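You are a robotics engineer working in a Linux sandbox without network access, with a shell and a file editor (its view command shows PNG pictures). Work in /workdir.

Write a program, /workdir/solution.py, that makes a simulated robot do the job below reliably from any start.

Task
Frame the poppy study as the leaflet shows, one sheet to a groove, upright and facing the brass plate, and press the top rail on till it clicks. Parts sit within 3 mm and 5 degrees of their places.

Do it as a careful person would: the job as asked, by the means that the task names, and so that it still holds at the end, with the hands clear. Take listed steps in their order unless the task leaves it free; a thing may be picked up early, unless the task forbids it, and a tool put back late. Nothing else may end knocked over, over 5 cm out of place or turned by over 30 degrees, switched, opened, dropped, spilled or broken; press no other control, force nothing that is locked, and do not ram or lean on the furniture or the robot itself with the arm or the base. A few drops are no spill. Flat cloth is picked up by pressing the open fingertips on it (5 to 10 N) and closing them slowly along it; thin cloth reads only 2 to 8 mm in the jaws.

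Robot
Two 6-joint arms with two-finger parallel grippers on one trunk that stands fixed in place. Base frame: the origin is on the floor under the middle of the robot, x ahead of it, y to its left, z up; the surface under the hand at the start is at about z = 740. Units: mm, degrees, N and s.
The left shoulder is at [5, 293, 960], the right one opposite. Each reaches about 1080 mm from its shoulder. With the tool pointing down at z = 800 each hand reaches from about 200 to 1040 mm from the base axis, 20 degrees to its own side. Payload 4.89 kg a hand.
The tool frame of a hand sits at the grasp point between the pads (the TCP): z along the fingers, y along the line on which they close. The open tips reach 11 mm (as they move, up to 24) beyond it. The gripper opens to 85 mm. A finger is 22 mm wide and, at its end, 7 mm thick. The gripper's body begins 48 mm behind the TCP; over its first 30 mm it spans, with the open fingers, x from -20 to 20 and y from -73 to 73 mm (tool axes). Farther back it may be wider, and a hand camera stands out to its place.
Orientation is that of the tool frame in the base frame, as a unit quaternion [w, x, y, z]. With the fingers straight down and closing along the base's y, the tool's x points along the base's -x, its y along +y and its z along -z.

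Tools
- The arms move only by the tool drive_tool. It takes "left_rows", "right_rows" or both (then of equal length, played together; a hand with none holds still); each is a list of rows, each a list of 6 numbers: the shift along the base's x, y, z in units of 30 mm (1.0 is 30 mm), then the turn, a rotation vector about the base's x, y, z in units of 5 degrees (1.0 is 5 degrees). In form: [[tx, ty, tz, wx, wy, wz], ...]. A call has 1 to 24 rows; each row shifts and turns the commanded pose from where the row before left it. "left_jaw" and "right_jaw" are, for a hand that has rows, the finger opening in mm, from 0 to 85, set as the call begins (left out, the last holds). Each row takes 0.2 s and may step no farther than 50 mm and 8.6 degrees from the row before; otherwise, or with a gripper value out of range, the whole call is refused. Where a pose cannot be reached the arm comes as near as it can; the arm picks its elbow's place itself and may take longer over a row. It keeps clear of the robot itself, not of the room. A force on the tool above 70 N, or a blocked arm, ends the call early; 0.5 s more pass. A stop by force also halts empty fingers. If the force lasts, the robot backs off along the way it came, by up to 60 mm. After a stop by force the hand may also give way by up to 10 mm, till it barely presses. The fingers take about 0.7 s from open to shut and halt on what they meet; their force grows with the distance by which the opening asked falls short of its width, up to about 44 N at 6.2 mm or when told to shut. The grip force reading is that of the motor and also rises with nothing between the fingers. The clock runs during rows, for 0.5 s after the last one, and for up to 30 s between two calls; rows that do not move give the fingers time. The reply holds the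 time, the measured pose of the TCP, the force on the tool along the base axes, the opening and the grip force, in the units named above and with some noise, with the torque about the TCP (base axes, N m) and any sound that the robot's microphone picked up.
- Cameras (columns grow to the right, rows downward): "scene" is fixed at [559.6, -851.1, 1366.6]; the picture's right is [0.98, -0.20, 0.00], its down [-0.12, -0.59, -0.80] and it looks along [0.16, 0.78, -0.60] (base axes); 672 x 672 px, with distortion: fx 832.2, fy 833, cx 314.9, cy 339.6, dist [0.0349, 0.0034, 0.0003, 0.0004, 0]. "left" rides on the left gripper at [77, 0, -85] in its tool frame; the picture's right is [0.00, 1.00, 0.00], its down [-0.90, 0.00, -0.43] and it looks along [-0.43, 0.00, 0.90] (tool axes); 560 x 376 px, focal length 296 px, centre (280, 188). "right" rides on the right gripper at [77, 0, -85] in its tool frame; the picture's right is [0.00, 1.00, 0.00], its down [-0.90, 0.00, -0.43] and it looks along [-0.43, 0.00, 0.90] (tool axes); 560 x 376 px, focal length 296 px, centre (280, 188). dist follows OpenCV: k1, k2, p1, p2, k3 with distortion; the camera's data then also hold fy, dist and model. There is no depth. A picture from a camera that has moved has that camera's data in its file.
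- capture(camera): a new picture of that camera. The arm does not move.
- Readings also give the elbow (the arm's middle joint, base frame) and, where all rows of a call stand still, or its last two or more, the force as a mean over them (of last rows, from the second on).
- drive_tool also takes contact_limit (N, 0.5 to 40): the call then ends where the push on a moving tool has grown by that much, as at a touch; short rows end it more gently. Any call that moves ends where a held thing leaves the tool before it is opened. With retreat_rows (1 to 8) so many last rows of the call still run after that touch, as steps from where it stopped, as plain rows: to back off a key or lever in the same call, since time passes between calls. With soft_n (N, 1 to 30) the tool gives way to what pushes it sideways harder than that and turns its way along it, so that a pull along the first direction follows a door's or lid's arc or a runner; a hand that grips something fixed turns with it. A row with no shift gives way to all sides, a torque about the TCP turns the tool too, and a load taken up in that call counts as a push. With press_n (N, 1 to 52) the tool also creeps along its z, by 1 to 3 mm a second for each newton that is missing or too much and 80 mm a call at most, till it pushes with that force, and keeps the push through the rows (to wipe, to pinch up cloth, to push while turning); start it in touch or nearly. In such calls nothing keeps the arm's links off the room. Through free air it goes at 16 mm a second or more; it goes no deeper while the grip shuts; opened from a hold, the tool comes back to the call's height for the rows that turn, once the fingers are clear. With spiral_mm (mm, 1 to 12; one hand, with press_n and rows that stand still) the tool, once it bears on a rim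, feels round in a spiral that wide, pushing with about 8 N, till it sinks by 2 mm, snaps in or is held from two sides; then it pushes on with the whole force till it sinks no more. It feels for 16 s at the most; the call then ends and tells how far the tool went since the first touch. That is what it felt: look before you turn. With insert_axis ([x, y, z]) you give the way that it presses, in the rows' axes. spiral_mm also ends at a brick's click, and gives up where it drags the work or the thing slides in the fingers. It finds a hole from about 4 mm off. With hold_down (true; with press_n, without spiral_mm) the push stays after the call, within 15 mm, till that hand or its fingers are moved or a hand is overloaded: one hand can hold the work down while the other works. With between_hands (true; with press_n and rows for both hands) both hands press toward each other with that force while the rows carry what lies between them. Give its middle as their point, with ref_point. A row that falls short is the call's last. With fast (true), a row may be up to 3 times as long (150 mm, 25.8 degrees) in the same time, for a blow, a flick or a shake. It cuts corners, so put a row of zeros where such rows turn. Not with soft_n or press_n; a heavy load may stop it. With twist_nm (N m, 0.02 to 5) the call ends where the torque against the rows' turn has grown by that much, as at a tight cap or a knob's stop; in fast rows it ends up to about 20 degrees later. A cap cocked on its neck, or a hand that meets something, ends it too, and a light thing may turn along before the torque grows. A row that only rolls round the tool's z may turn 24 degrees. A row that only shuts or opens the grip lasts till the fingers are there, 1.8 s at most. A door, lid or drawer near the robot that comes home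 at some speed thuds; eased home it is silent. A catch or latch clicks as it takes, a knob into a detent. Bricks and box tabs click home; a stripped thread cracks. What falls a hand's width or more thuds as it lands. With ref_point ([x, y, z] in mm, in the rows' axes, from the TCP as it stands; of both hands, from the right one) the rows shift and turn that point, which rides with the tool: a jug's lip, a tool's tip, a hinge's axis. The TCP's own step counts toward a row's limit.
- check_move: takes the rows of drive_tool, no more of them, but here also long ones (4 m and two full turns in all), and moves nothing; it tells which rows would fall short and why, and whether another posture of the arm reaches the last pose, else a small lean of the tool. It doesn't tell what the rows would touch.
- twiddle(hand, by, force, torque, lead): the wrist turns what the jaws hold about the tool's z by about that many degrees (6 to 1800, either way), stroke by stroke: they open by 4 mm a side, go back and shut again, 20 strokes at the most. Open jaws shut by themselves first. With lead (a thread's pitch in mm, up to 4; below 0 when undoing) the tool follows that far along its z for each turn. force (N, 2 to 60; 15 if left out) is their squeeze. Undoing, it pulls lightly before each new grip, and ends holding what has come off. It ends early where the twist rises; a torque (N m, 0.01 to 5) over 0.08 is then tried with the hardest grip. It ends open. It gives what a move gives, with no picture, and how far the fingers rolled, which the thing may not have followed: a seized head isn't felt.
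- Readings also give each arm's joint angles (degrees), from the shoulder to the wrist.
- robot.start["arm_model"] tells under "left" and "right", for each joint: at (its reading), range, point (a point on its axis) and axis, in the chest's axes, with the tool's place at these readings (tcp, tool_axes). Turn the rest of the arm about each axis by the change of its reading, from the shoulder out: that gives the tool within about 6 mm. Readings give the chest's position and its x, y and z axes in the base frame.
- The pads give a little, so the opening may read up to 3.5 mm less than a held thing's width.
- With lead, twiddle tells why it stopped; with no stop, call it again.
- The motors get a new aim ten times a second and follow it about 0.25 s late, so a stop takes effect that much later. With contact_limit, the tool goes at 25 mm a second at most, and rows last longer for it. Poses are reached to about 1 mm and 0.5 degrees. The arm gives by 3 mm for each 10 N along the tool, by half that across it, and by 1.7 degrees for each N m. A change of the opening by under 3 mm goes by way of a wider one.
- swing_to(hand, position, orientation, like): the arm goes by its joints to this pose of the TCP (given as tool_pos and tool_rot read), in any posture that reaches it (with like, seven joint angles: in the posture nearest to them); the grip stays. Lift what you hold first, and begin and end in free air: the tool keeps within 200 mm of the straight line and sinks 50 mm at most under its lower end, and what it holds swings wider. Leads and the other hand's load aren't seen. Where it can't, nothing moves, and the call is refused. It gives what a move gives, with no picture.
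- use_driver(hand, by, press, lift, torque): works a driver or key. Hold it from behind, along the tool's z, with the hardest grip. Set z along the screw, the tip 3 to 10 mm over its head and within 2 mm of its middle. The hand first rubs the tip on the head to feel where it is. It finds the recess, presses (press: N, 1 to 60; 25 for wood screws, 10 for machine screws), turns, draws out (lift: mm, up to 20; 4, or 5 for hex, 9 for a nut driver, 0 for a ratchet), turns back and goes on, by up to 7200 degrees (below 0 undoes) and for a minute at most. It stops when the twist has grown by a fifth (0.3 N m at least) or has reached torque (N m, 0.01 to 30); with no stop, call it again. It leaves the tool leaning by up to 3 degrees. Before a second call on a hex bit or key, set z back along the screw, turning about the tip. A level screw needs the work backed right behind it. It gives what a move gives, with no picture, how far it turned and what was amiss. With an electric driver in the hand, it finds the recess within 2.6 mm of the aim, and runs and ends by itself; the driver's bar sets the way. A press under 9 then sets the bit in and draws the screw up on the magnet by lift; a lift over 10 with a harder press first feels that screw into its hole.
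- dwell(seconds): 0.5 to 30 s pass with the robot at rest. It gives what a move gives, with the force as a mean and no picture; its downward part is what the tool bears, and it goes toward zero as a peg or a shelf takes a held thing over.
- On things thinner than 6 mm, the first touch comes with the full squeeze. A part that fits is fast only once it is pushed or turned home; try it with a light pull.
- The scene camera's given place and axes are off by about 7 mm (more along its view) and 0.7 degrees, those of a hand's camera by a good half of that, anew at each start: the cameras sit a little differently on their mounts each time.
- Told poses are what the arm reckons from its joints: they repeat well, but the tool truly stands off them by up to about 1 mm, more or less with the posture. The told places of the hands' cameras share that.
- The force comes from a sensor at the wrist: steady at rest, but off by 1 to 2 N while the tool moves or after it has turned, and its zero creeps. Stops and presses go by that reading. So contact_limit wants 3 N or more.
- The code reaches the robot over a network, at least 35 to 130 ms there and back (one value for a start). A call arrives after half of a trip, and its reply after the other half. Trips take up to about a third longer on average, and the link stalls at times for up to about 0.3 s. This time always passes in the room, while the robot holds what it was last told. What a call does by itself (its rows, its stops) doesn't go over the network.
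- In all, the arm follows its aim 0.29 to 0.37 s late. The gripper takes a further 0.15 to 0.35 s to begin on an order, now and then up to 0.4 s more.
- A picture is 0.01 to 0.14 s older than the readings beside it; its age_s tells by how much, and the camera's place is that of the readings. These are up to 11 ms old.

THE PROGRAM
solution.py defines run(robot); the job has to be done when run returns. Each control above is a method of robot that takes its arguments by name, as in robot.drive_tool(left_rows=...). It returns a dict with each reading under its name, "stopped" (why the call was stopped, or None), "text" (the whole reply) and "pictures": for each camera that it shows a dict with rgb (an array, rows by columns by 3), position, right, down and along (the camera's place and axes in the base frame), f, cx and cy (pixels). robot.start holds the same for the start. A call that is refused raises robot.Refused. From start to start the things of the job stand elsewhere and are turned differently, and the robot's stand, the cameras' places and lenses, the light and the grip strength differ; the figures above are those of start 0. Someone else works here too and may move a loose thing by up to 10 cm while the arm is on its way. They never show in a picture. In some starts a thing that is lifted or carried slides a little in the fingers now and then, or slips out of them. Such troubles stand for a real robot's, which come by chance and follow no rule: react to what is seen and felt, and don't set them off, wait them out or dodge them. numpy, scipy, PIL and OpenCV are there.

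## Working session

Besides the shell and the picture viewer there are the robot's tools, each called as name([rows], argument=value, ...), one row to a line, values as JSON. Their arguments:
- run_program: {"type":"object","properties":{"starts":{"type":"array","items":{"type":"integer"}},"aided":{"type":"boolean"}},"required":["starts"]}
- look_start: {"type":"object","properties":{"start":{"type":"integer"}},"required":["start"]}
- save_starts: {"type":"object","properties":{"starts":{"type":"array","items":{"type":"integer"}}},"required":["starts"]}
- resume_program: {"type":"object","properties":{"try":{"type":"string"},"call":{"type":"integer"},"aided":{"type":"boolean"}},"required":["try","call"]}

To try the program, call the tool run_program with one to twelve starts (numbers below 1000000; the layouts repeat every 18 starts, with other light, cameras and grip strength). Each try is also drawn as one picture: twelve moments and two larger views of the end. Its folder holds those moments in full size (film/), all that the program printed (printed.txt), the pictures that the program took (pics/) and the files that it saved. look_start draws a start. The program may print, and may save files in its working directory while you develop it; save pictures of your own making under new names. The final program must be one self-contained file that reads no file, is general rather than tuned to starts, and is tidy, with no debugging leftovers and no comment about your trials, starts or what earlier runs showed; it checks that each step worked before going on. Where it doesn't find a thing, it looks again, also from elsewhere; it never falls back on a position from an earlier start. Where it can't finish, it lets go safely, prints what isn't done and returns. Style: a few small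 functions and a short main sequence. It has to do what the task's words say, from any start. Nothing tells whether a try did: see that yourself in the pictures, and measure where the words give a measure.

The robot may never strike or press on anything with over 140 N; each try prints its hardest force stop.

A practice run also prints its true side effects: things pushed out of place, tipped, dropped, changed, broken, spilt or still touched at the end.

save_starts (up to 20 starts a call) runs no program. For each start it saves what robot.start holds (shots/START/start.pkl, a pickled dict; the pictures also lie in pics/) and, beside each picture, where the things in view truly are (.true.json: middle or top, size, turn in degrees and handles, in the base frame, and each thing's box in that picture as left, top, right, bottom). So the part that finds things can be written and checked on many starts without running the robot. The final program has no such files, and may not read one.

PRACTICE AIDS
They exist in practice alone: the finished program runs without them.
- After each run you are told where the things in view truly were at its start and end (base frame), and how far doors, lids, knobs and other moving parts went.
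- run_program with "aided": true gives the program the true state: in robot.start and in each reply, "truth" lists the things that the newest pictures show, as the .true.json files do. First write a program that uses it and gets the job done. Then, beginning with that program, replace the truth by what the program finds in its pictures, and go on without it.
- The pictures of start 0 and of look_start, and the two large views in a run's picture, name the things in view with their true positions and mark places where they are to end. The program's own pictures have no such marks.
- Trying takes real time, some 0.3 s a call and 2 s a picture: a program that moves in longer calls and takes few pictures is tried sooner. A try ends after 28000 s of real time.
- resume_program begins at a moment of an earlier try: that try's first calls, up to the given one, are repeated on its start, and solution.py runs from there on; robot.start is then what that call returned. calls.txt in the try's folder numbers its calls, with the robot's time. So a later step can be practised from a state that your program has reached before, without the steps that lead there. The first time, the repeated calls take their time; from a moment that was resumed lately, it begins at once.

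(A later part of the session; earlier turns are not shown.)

View /workdir/v/scene0.png

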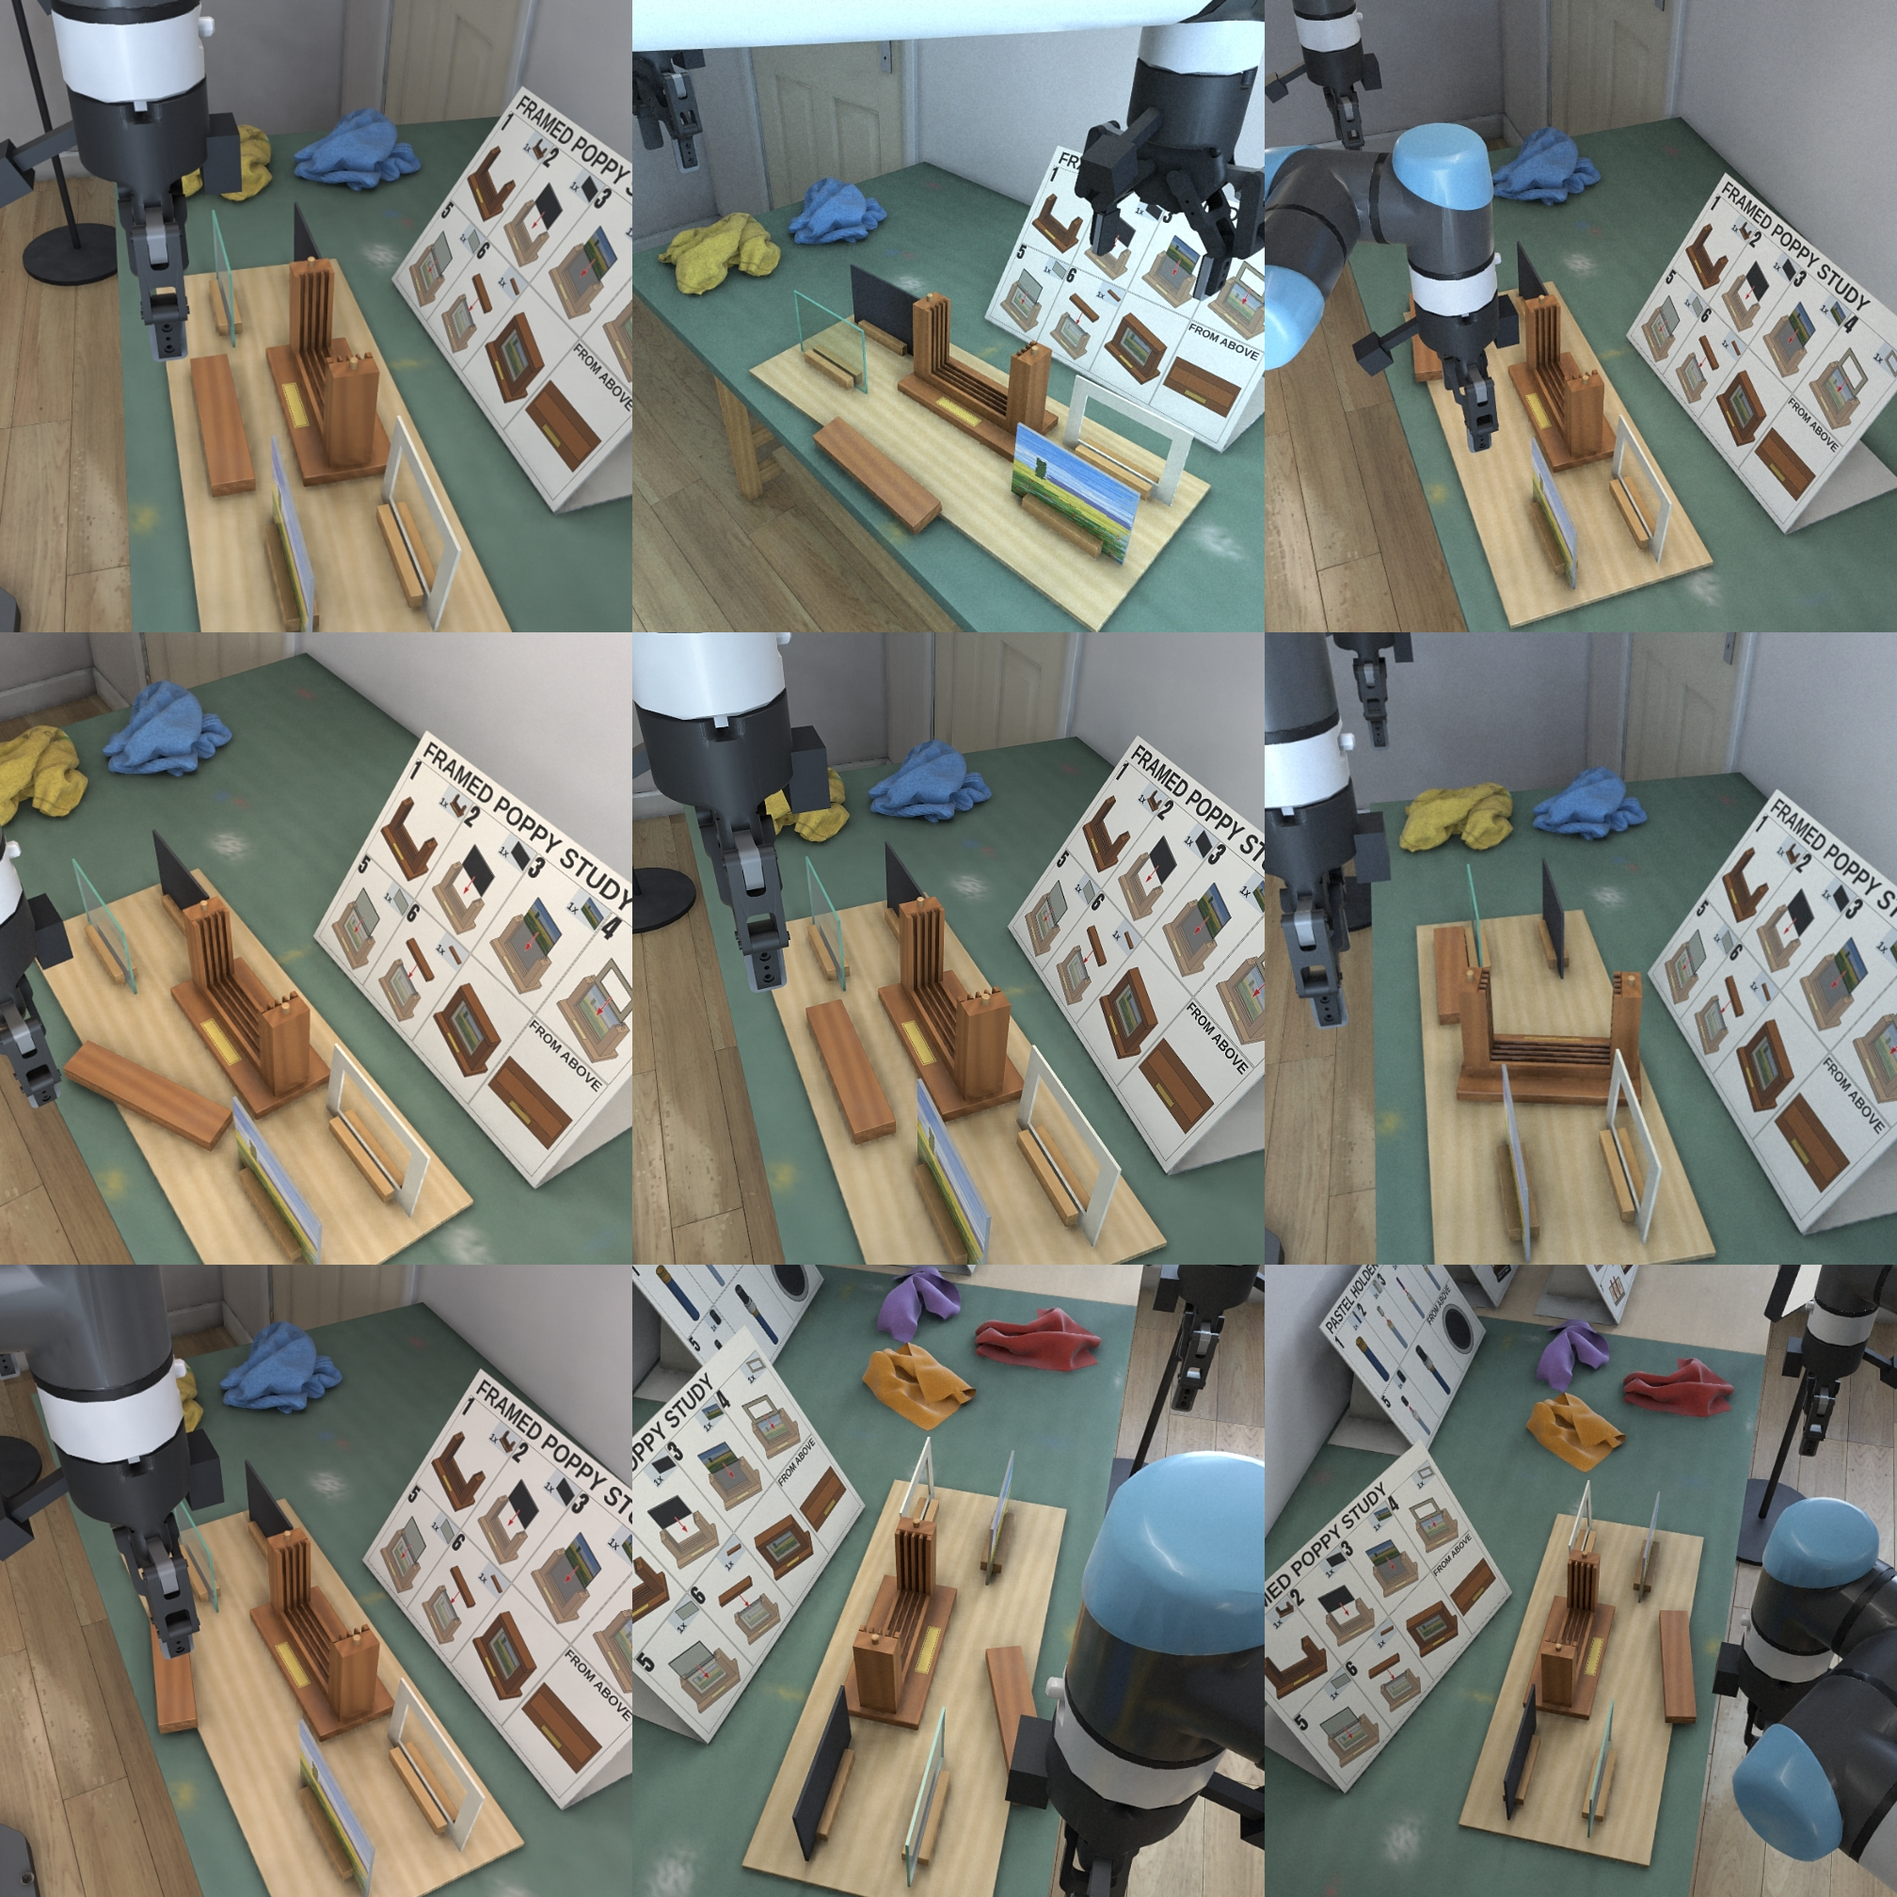

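View /workdir/v/scene1.png

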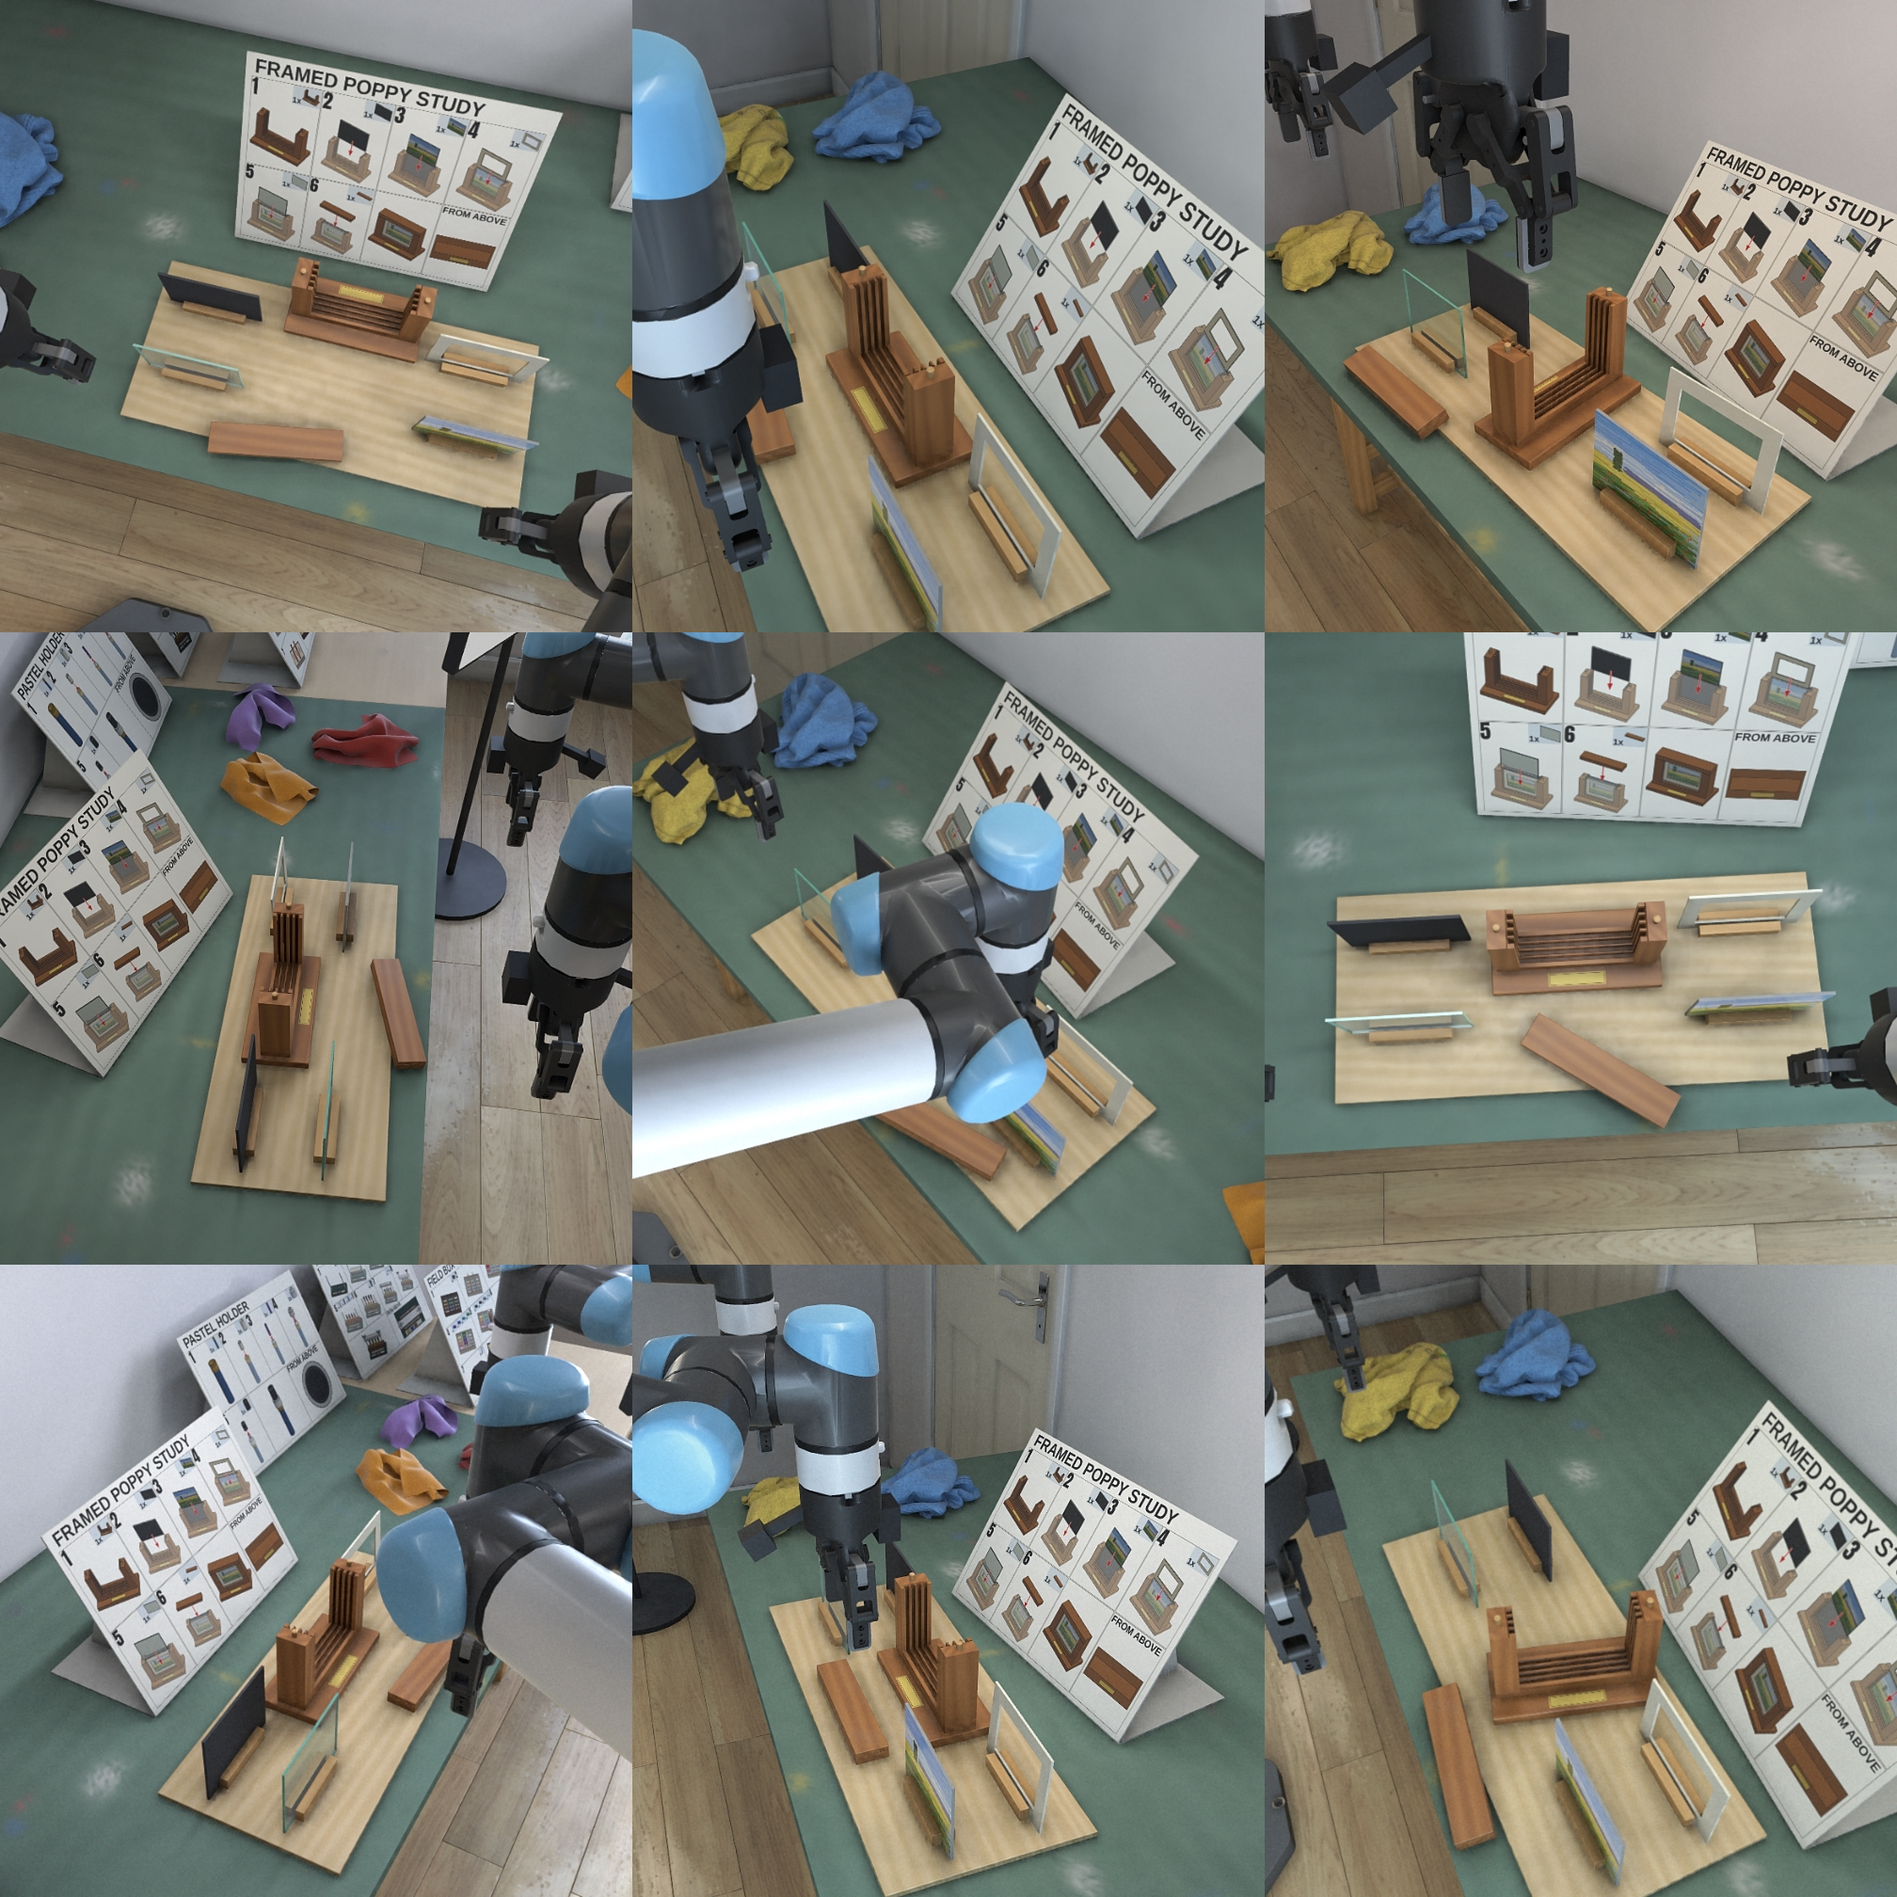

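```bash
cd /workdir; python3 -c "
from PIL import Image
a=Image.open('shots/14/pics/000_scene.png').crop((200,0,620,220)).resize((1680,880),Image.LANCZOS)
b=Image.open('shots/9/pics/000_scene.png').crop((230,40,610,320)).resize((1140,840),Image.LANCZOS)
W=Image.new('RGB',(1680,1720));W.paste(a,(0,0));W.paste(b,(0,880));W.save('v/a.png')
"
```

```text
(no output)
```

View /workdir/v/a.png

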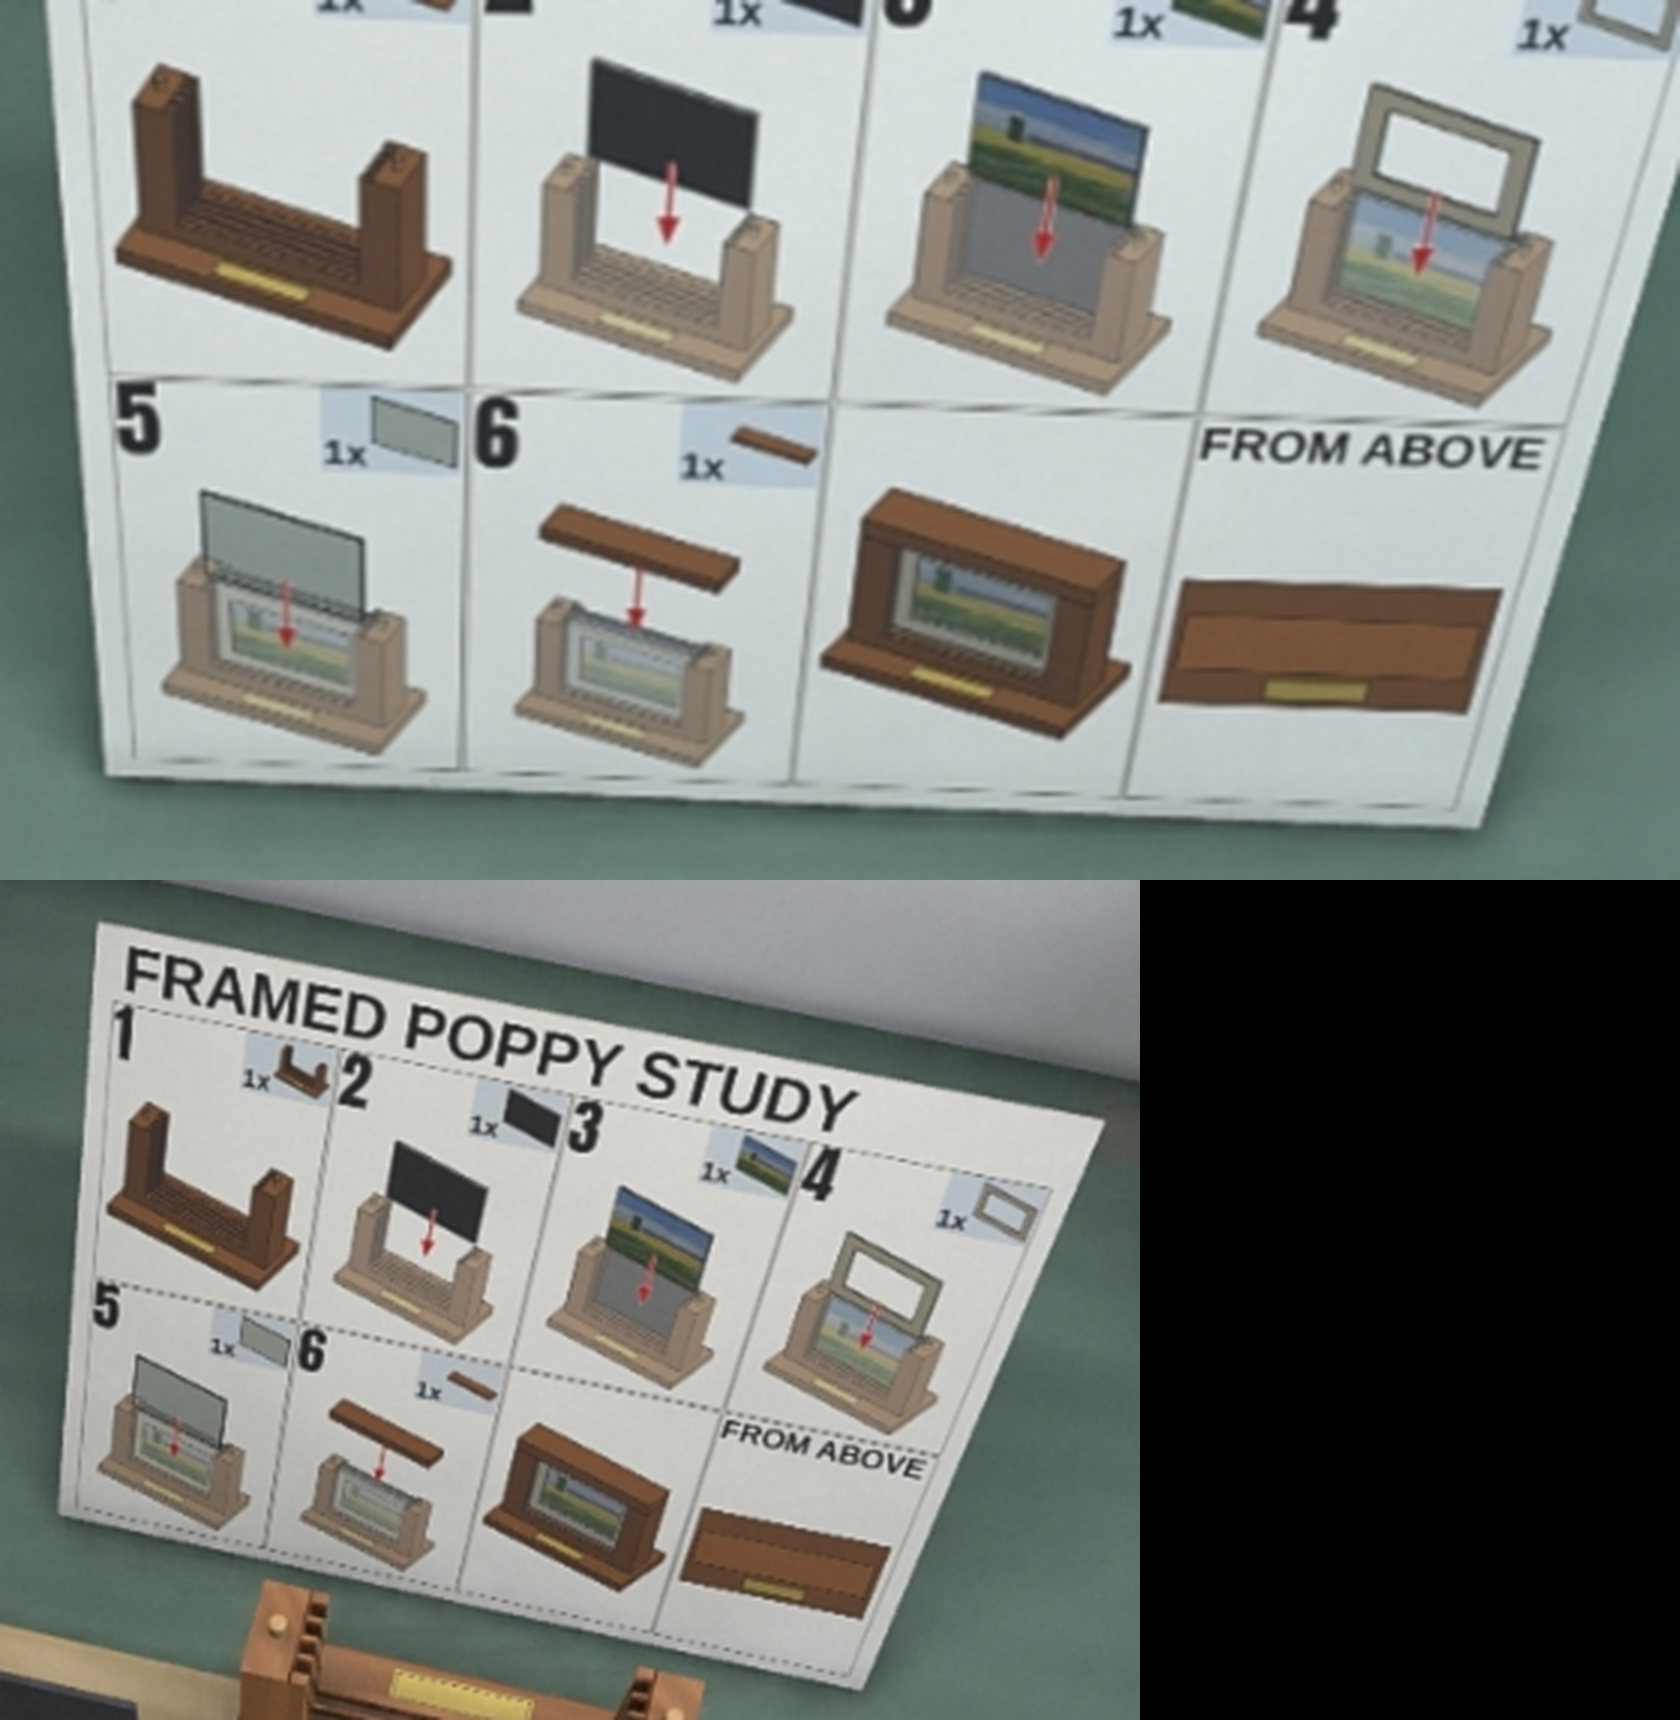

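look_start(start=9)

```text
time_s: 0.0
left_tool_pos: [558.9, 44.2, 1075.5]
left_tool_rot: [0.0, 0.0, 1.0, 0.0]
left_wrist_force: [0.0, 0.0, 0.0]
left_ft_torque: [0.0, 0.0, 0.0]
left_finger_gap: 85.1
left_finger_force: 0.0
left_joint angles: [24.6, 16.6, 0.0, 80.7, 97.3, 90.0, 24.7]
left_elbow: [167.1, 362.9, 1367.0]
right_tool_pos: [512.5, -478.0, 1088.8]
right_tool_rot: [0.0, 0.0, 1.0, 0.0]
right_wrist_force: [0.0, 0.0, 0.0]
right_ft_torque: [0.0, 0.0, 0.0]
right_finger_gap: 85.1
right_finger_force: 0.0
right_joint angles: [-24.4, -7.1, 0.0, 104.6, 97.5, 90.0, -24.4]
right_elbow: [15.1, -392.0, 1381.9]
chest position: [-0.1, 0.1, 960.0]
chest axes: [[1.0, 0.0004, 0.0], [-0.0004, 1.0, 0.0], [0.0, 0.0, 1.0]]
pictures: runs/002_start9/pics/000_scene.png, runs/002_start9/pics/000_right.png, runs/002_start9/pics/000_left.png
```

```bash
cd /workdir; cat > lib_explore.py <<'EOF'
import numpy as np, pickle
from scipy.spatial.transform import Rotation as Rot
def q2R(q): return Rot.from_quat([q[1],q[2],q[3],q[0]]).as_matrix()
def R2q(R):
    x,y,z,w=Rot.from_matrix(R).as_quat(); return [w,x,y,z]
def down(yaw,pitch=0,roll=0):
    R0=np.array([[-1,0,0],[0,1,0],[0,0,-1.]])
    return Rot.from_euler('z',yaw,degrees=True).as_matrix()@R0@Rot.from_euler('y',pitch,degrees=True).as_matrix()@Rot.from_euler('x',roll,degrees=True).as_matrix()
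class Arm:
    def __init__(s,robot,hand):
        s.r=robot;s.h=hand;s.last=robot.start
        s.p=np.array(robot.start[hand+'_tool_pos'],float);s.R=q2R(robot.start[hand+'_tool_rot'])
    def go(s,p,R=None,step=40,jaw=None,**kw):
        p=np.array(p,float);R=s.R if R is None else R
        d=p-s.p;w=Rot.from_matrix(R@s.R.T).as_rotvec(degrees=True)
        n=int(max(1,np.ceil(np.linalg.norm(d)/step),np.ceil(np.linalg.norm(w)/8)))
        rows=[list(d/n/30)+list(w/n/5)]*n
        while rows:
            a={s.h+'_rows':rows[:24]}; rows=rows[24:]
            if jaw is not None:a[s.h+'_jaw']=jaw
            s.last=s.r.drive_tool(**a,**kw)
        s.p=p;s.R=R
        l=s.last
        print('go',p.round(1),'->',l[s.h+'_tool_pos'],np.round(Rot.from_matrix(q2R(l[s.h+'_tool_rot'])@R.T).as_rotvec(degrees=True),1),l['stopped'],l[s.h+'_joint angles'],l['time_s'],list(l.get('pictures',{})))
        return l
EOF
cat > solution.py <<'EOF'
import sys; sys.path.insert(0,'/workdir')
EOF
cat lib_explore.py > solution.py; cat >> solution.py <<'EOF'
def run(robot):
    T={t['name']:t for t in robot.start['truth']} if isinstance(robot.start['truth'],list) else robot.start['truth']
    print(robot.start['truth'])
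    a=Arm(robot,'right'); b=Arm(robot,'left')
    b.go([450,300,1100])
    out=[]
    def shot(tag):
        r=robot.capture(camera='right'); p=r['pictures']['right']; out.append((tag,p,r['right_tool_pos'],r['right_tool_rot']))
    c=np.array([722,-250,0.])
    r=a.go(c+[-20,0,1050],down(0)); print(r['text']); shot('a')
    a.go(c+[0,0,960],down(0)); shot('b')
    a.go(c+[0,0,960],down(90)); shot('c')
    a.go(c+[0,-40,925],down(90)); shot('d')
    a.go(c+[0,40,925],down(90)); shot('e')
    a.go(c+[0,80,925],down(90)); shot('f')
    a.go(c+[0,120,925],down(90)); shot('g')
    a.go(c+[0,0,960],down(0)); 
    a.go(c+[0,0,960],down(-90)); shot('h')
    a.go(c+[0,-40,925],down(-90)); shot('i')
    a.go(c+[0,-80,925],down(-90)); shot('j')
    a.go(c+[0,-120,925],down(-90)); shot('k')
    a.go(c+[0,0,960],down(0)); 
    a.go(c+[-100,0,960],down(0)); shot('l')
    a.go(c+[-100,0,870],down(0,25)); shot('m')
    a.go(c+[-100,0,960],down(0)); 
    pickle.dump(out,open('shots.pkl','wb'))
EOF
```

```text
(no output)
```

run_program(starts=[3], aided=true)

```text
start 3: the program crashed; ended at 4 s after 3 calls; force stops 0; side effects: none; picture: runs/003_start3/film.png
truly, at the start (base frame, mm): box frame middle [722.0, -250.0, 822.0], turned -90.0 degrees; glass pane middle [637.0, -45.0, 803.0], turned -90.0 degrees; window mount middle [751.0, -455.0, 803.0], turned -90.0 degrees; poppy study middle [637.0, -455.0, 803.0], turned -90.0 degrees; backing board middle [747.0, -45.0, 803.0], turned -90.0 degrees; top rail middle [585.0, -265.0, 757.0], turned -61.0 degrees; framing board middle [682.0, -250.0, 753.0], turned -90.0 degrees; yellow painting shirt middle [671.0, 385.0, 764.0], its own corners (two of the hem, then the upper outer ends) [[647.0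, 412.0, 741.0], [634.0, 364.0, 742.0], [696.0, 294.0, 741.0], [576.0, 463.0, 743.0]], the middle of its top edge [674.0, 426.0, 741.0], 25% lying open
truly, at the end (base frame, mm): box frame middle [722.0, -250.0, 822.0], turned -90.0 degrees; glass pane middle [637.0, -45.0, 803.0], turned -90.0 degrees; window mount middle [751.0, -455.0, 803.0], turned -90.0 degrees; poppy study middle [637.0, -455.0, 803.0], turned -90.0 degrees; backing board middle [747.0, -45.0, 803.0], turned -90.0 degrees; top rail middle [585.0, -265.0, 757.0], turned -61.0 degrees; framing board middle [682.0, -250.0, 753.0], turned -90.0 degrees; frame leaflet middle [972.0, -361.0, 873.0], turned -91.0 degrees; yellow painting shirt middle [671.0, 385.0, 764.0], its own corners (two of the hem, then the upper outer ends) [[647.0, 412.0, 741.0], [634.0, 364.0, 742.0], [696.0, 294.0, 741.0], [576.0, 463.0, 743.0]], the middle of its top edge [674.0, 426.0, 741.0], 25% lying open
name': 'backing board', 'centre': [747.0, -45.0, 803.0], 'size': [150.0, 4.0, 110.0], 'yaw': -90.0, 'tilt': 0, 'foot_top_z': [748.0, 858.0]}, {'name': 'top rail', 'centre': [585.0, -265.0, 757.0], 'size': [196.0, 44.0, 19.0], 'yaw': -61.0, 'tilt': 0, 'foot_top_z': [748.0, 767.0]}, {'name': 'framing board', 'centre': [682.0, -250.0, 753.0], 'size': [600.0, 260.0, 26.0], 'yaw': -90.0, 'tilt': 0, 'foot_top_z': [740.0, 766.0]}, {'name': 'yellow painting shirt', 'centre': [671.0, 385.0, 764.0], 'corners': [[557.0, 304.0, 742.0], [703.0, 273.0, 745.0], [765.0, 464.0, 747.0], [567.0, 457.0, 749.0]], 'top_z': 810.0, 'own_corners': [[647.0, 412.0, 741.0], [634.0, 364.0, 742.0], [696.0, 294.0, 741.0], [576.0, 463.0, 743.0]], 'lies_open': 0.25, 'neck': [674.0, 426.0, 741.0]}]
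go [ 450.  300. 1100.] -> [449.4, 299.8, 1100.3] [-0.2 -0.2 -0. ] None [-2.1, -14.6, 0.0, 108.8, 94.4, 89.8, -2.1] 2.1 []
go [ 702. -250. 1050.] -> [701.7, -249.5, 1049.9] [0.  0.1 0.1] None [3.2, 22.6, 0.0, 76.2, 98.7, 90.0, 3.1] 4.4 []
time_s: 4.4
left_tool_pos: [449.8, 299.4, 1099.8]
left_tool_rot: [0.0, -0.001, 1.0, 0.0]
left_wrist_force: [-0.1, -0.4, 0.1]
left_ft_torque: [0.03, -0.01, 0.0]
left_finger_gap: 85.2
left_finger_force: 0.1
left_joint angles: [-2.0, -14.4, 0.0, 108.7, 94.4, 90.0, -1.9]
left_elbow: [-45.1, 408.9, 1372.1]
right_tool_pos: [701.7, -249.5, 1049.9]
right_tool_rot: [-0.001, -0.001, 1.0, 0.0]
right_wrist_force: [0.2, 0.3, 0.2]
right_ft_torque: [-0.06, 0.03, 0.0]
right_finger_gap: 85.2
right_finger_force: 0.0
right_joint angles: [3.2, 22.6, 0.0, 76.2, 98.7, 90.0, 3.1]
right_elbow: [222.9, -404.0, 1351.9]
right joints allow a turn about the tool's z of: [170.0, -170.0]
chest position: [0.1, 0.0, 959.9]
chest axes: [[1.0, 0.0001, 0.0], [-0.0001, 1.0, 0.0001], [0.0, -0.0001, 1.0]]
Traceback (most recent call last):
  File "solution.py", line 35, in run
    r=a.go(c+[-20,0,1050],down(0)); print(r['text']); shot('a')
                                                      ~~~~^^^^^
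  File "solution.py", line 33, in shot
    r=robot.capture(camera='right'); p=r['pictures']['right']; out.append((tag,p,r['right_tool_pos'],r['right_tool_rot']))
                                                                                 ~^^^^^^^^^^^^^^^^^^
KeyError: 'right_tool_pos'
```

```bash
cd /workdir; sed -i "s/out.append((tag,p,r\['right_tool_pos'\],r\['right_tool_rot'\]))/out.append((tag,p,a.last['right_tool_pos'],a.last['right_tool_rot'])); print(tag,list(r.keys()),r['text'])/" solution.py; sed -i "s/^    print(robot.start\['truth'\])//" solution.py
```

```text
(no output)
```

run_program(starts=[3], aided=true)

```text
start 3: the program ran to its end; ended at 31 s after 30 calls; force stops 0; side effects: none; picture: runs/004_start3/film.png
truly, at the start (base frame, mm): box frame middle [722.0, -250.0, 822.0], turned -90.0 degrees; glass pane middle [637.0, -45.0, 803.0], turned -90.0 degrees; window mount middle [751.0, -455.0, 803.0], turned -90.0 degrees; poppy study middle [637.0, -455.0, 803.0], turned -90.0 degrees; backing board middle [747.0, -45.0, 803.0], turned -90.0 degrees; top rail middle [585.0, -265.0, 757.0], turned -61.0 degrees; framing board middle [682.0, -250.0, 753.0], turned -90.0 degrees; yellow painting shirt middle [671.0, 385.0, 764.0], its own corners (two of the hem, then the upper outer ends) [[647.0, 412.0, 741.0], [634.0, 364.0, 742.0], [696.0, 294.0, 741.0], [576.0, 463.0, 743.0]], the middle of its top edge [674.0, 426.0, 741.0], 25% lying open
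truly, at the end (base frame, mm): box frame middle [722.0, -250.0, 822.0], turned -90.0 degrees; glass pane middle [637.0, -45.0, 803.0], turned -90.0 degrees; window mount middle [751.0, -455.0, 803.0], turned -90.0 degrees; poppy study middle [637.0, -455.0, 803.0], turned -90.0 degrees; backing board middle [747.0, -45.0, 803.0], turned -90.0 degrees; top rail middle [585.0, -265.0, 757.0], turned -61.0 degrees; framing board middle [682.0, -250.0, 753.0], turned -90.0 degrees; frame leaflet middle [972.0, -361.0, 873.0], turned -91.0 degrees; yellow painting shirt middle [671.0, 385.0, 764.0], its own corners (two of the hem, then the upper outer ends) [[647.0, 412.0, 741.0], [634.0, 364.0, 742.0], [696.0, 294.0, 741.0], [576.0, 463.0, 743.0]], the middle of its top edge [674.0, 426.0, 741.0], 25% lying open
 -250.  960.] -> [722.2, -250.5, 960.0] [0.  0.1 0.1] None [3.0, 28.3, 0.0, 81.4, 109.6, 90.0, 2.9] 5.6 []
b ['stopped', 'text', 'taken', 'truth', 'pictures'] taken
go [ 722. -250.  960.] -> [722.2, -250.3, 960.3] [ 0.1  0.1 -0.1] None [3.0, 28.3, 0.0, 81.3, 109.5, 89.9, -86.8] 8.8 []
c ['stopped', 'text', 'taken', 'truth', 'pictures'] taken
go [ 722. -290.  925.] -> [722.2, -290.1, 924.9] [ 0.2  0.2 -0.3] None [-0.4, 29.0, 0.0, 85.8, 114.7, 89.8, -90.2] 10.0 []
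d ['stopped', 'text', 'taken', 'truth', 'pictures'] taken
go [ 722. -210.  925.] -> [722.7, -210.0, 925.2] [-0.1  0.1 -0.3] None [6.5, 31.6, 0.0, 81.7, 113.1, 90.1, -83.2] 11.2 []
e ['stopped', 'text', 'taken', 'truth', 'pictures'] taken
go [ 722. -170.  925.] -> [722.7, -169.9, 924.8] [ 0.   0.2 -0.3] None [9.8, 33.3, 0.0, 79.0, 112.0, 90.0, -80.0] 12.2 []
f ['stopped', 'text', 'taken', 'truth', 'pictures'] taken
go [ 722. -130.  925.] -> [722.5, -130.1, 925.0] [ 0.   0.2 -0.3] None [12.9, 35.2, 0.0, 75.8, 110.8, 90.0, -76.8] 13.2 []
g ['stopped', 'text', 'taken', 'truth', 'pictures'] taken
go [ 722. -250.  960.] -> [722.2, -250.4, 960.1] [ 0.2 -0.2  0. ] None [3.0, 28.2, 0.0, 81.7, 110.1, 89.8, 3.0] 16.4 []
go [ 722. -250.  960.] -> [722.4, -250.3, 960.2] [-0.2 -0.   0.1] None [3.2, 28.3, 0.0, 81.3, 109.6, 90.2, 93.1] 19.5 []
h ['stopped', 'text', 'taken', 'truth', 'pictures'] taken
go [ 722. -290.  925.] -> [722.0, -290.8, 924.3] [-0.2 -0.   0.2] None [-0.3, 29.0, 0.0, 85.9, 114.9, 90.2, 89.5] 20.8 []
i ['stopped', 'text', 'taken', 'truth', 'pictures'] taken
go [ 722. -330.  925.] -> [721.9, -330.3, 924.7] [-0.2 -0.  -0. ] None [-3.8, 28.1, 0.0, 87.3, 115.4, 90.1, 86.2] 21.8 []
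j ['stopped', 'text', 'taken', 'truth', 'pictures'] taken
go [ 722. -370.  925.] -> [722.1, -370.2, 925.0] [ 0.  -0.2 -0.2] None [-7.4, 27.6, 0.0, 88.1, 115.7, 89.9, 82.9] 22.9 []
k ['stopped', 'text', 'taken', 'truth', 'pictures'] taken
go [ 722. -250.  960.] -> [722.3, -249.9, 959.2] [-0.2  0.1 -0.1] None [3.2, 28.4, 0.0, 81.3, 109.6, 90.2, 3.3] 26.1 []
go [ 622. -250.  960.] -> [622.1, -250.4, 959.2] [-0.1  0.  -0.3] None [3.7, 16.0, 0.0, 99.3, 115.3, 90.1, 3.9] 27.4 []
l ['stopped', 'text', 'taken', 'truth', 'pictures'] taken
go [ 622. -250.  870.] -> [622.5, -250.5, 869.6] [ 0.1  0.3 -0.2] None [3.0, 33.7, 0.0, 84.0, 92.5, 88.6, 2.9] 29.0 []
m ['stopped', 'text', 'taken', 'truth', 'pictures'] taken
go [ 622. -250.  960.] -> [622.2, -250.4, 959.3] [ 0.   0.1 -0.3] None [3.6, 16.0, 0.0, 99.2, 115.1, 90.0, 3.9] 30.6 []
```

```bash
cd /workdir; ls runs/004_start3 runs/004_start3/pics; head -5 runs/004_start3/calls.txt; python3 -c "
import pickle
from PIL import Image
o=pickle.load(open('runs/004_start3/shots.pkl','rb'))
W=Image.new('RGB',(560*3,376*5))
for i,s in enumerate(o): W.paste(Image.fromarray(s[1]['rgb']),(560*(i%3),376*(i//3)))
W.save('v/a.png')
"
```

```text
runs/004_start3:
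calls.txt
film
film.png
pics
printed.txt
shots.pkl
solution.py

runs/004_start3/pics:
000_left.json
000_left.png
000_right.json
000_right.png
000_scene.json
000_scene.png
003_right.json
003_right.png
006_right.json
006_right.png
008_right.json
008_right.png
010_right.json
010_right.png
013_right.json
013_right.png
015_right.json
015_right.png
017_right.json
017_right.png
021_right.json
021_right.png
023_right.json
023_right.png
026_right.json
026_right.png
028_right.json
028_right.png
032_right.json
032_right.png
034_right.json
034_right.png
1 2.1 s drive_tool
2 4.2 s drive_tool
3 4.3 s capture
4 5.6 s drive_tool
5 5.7 s capture
```

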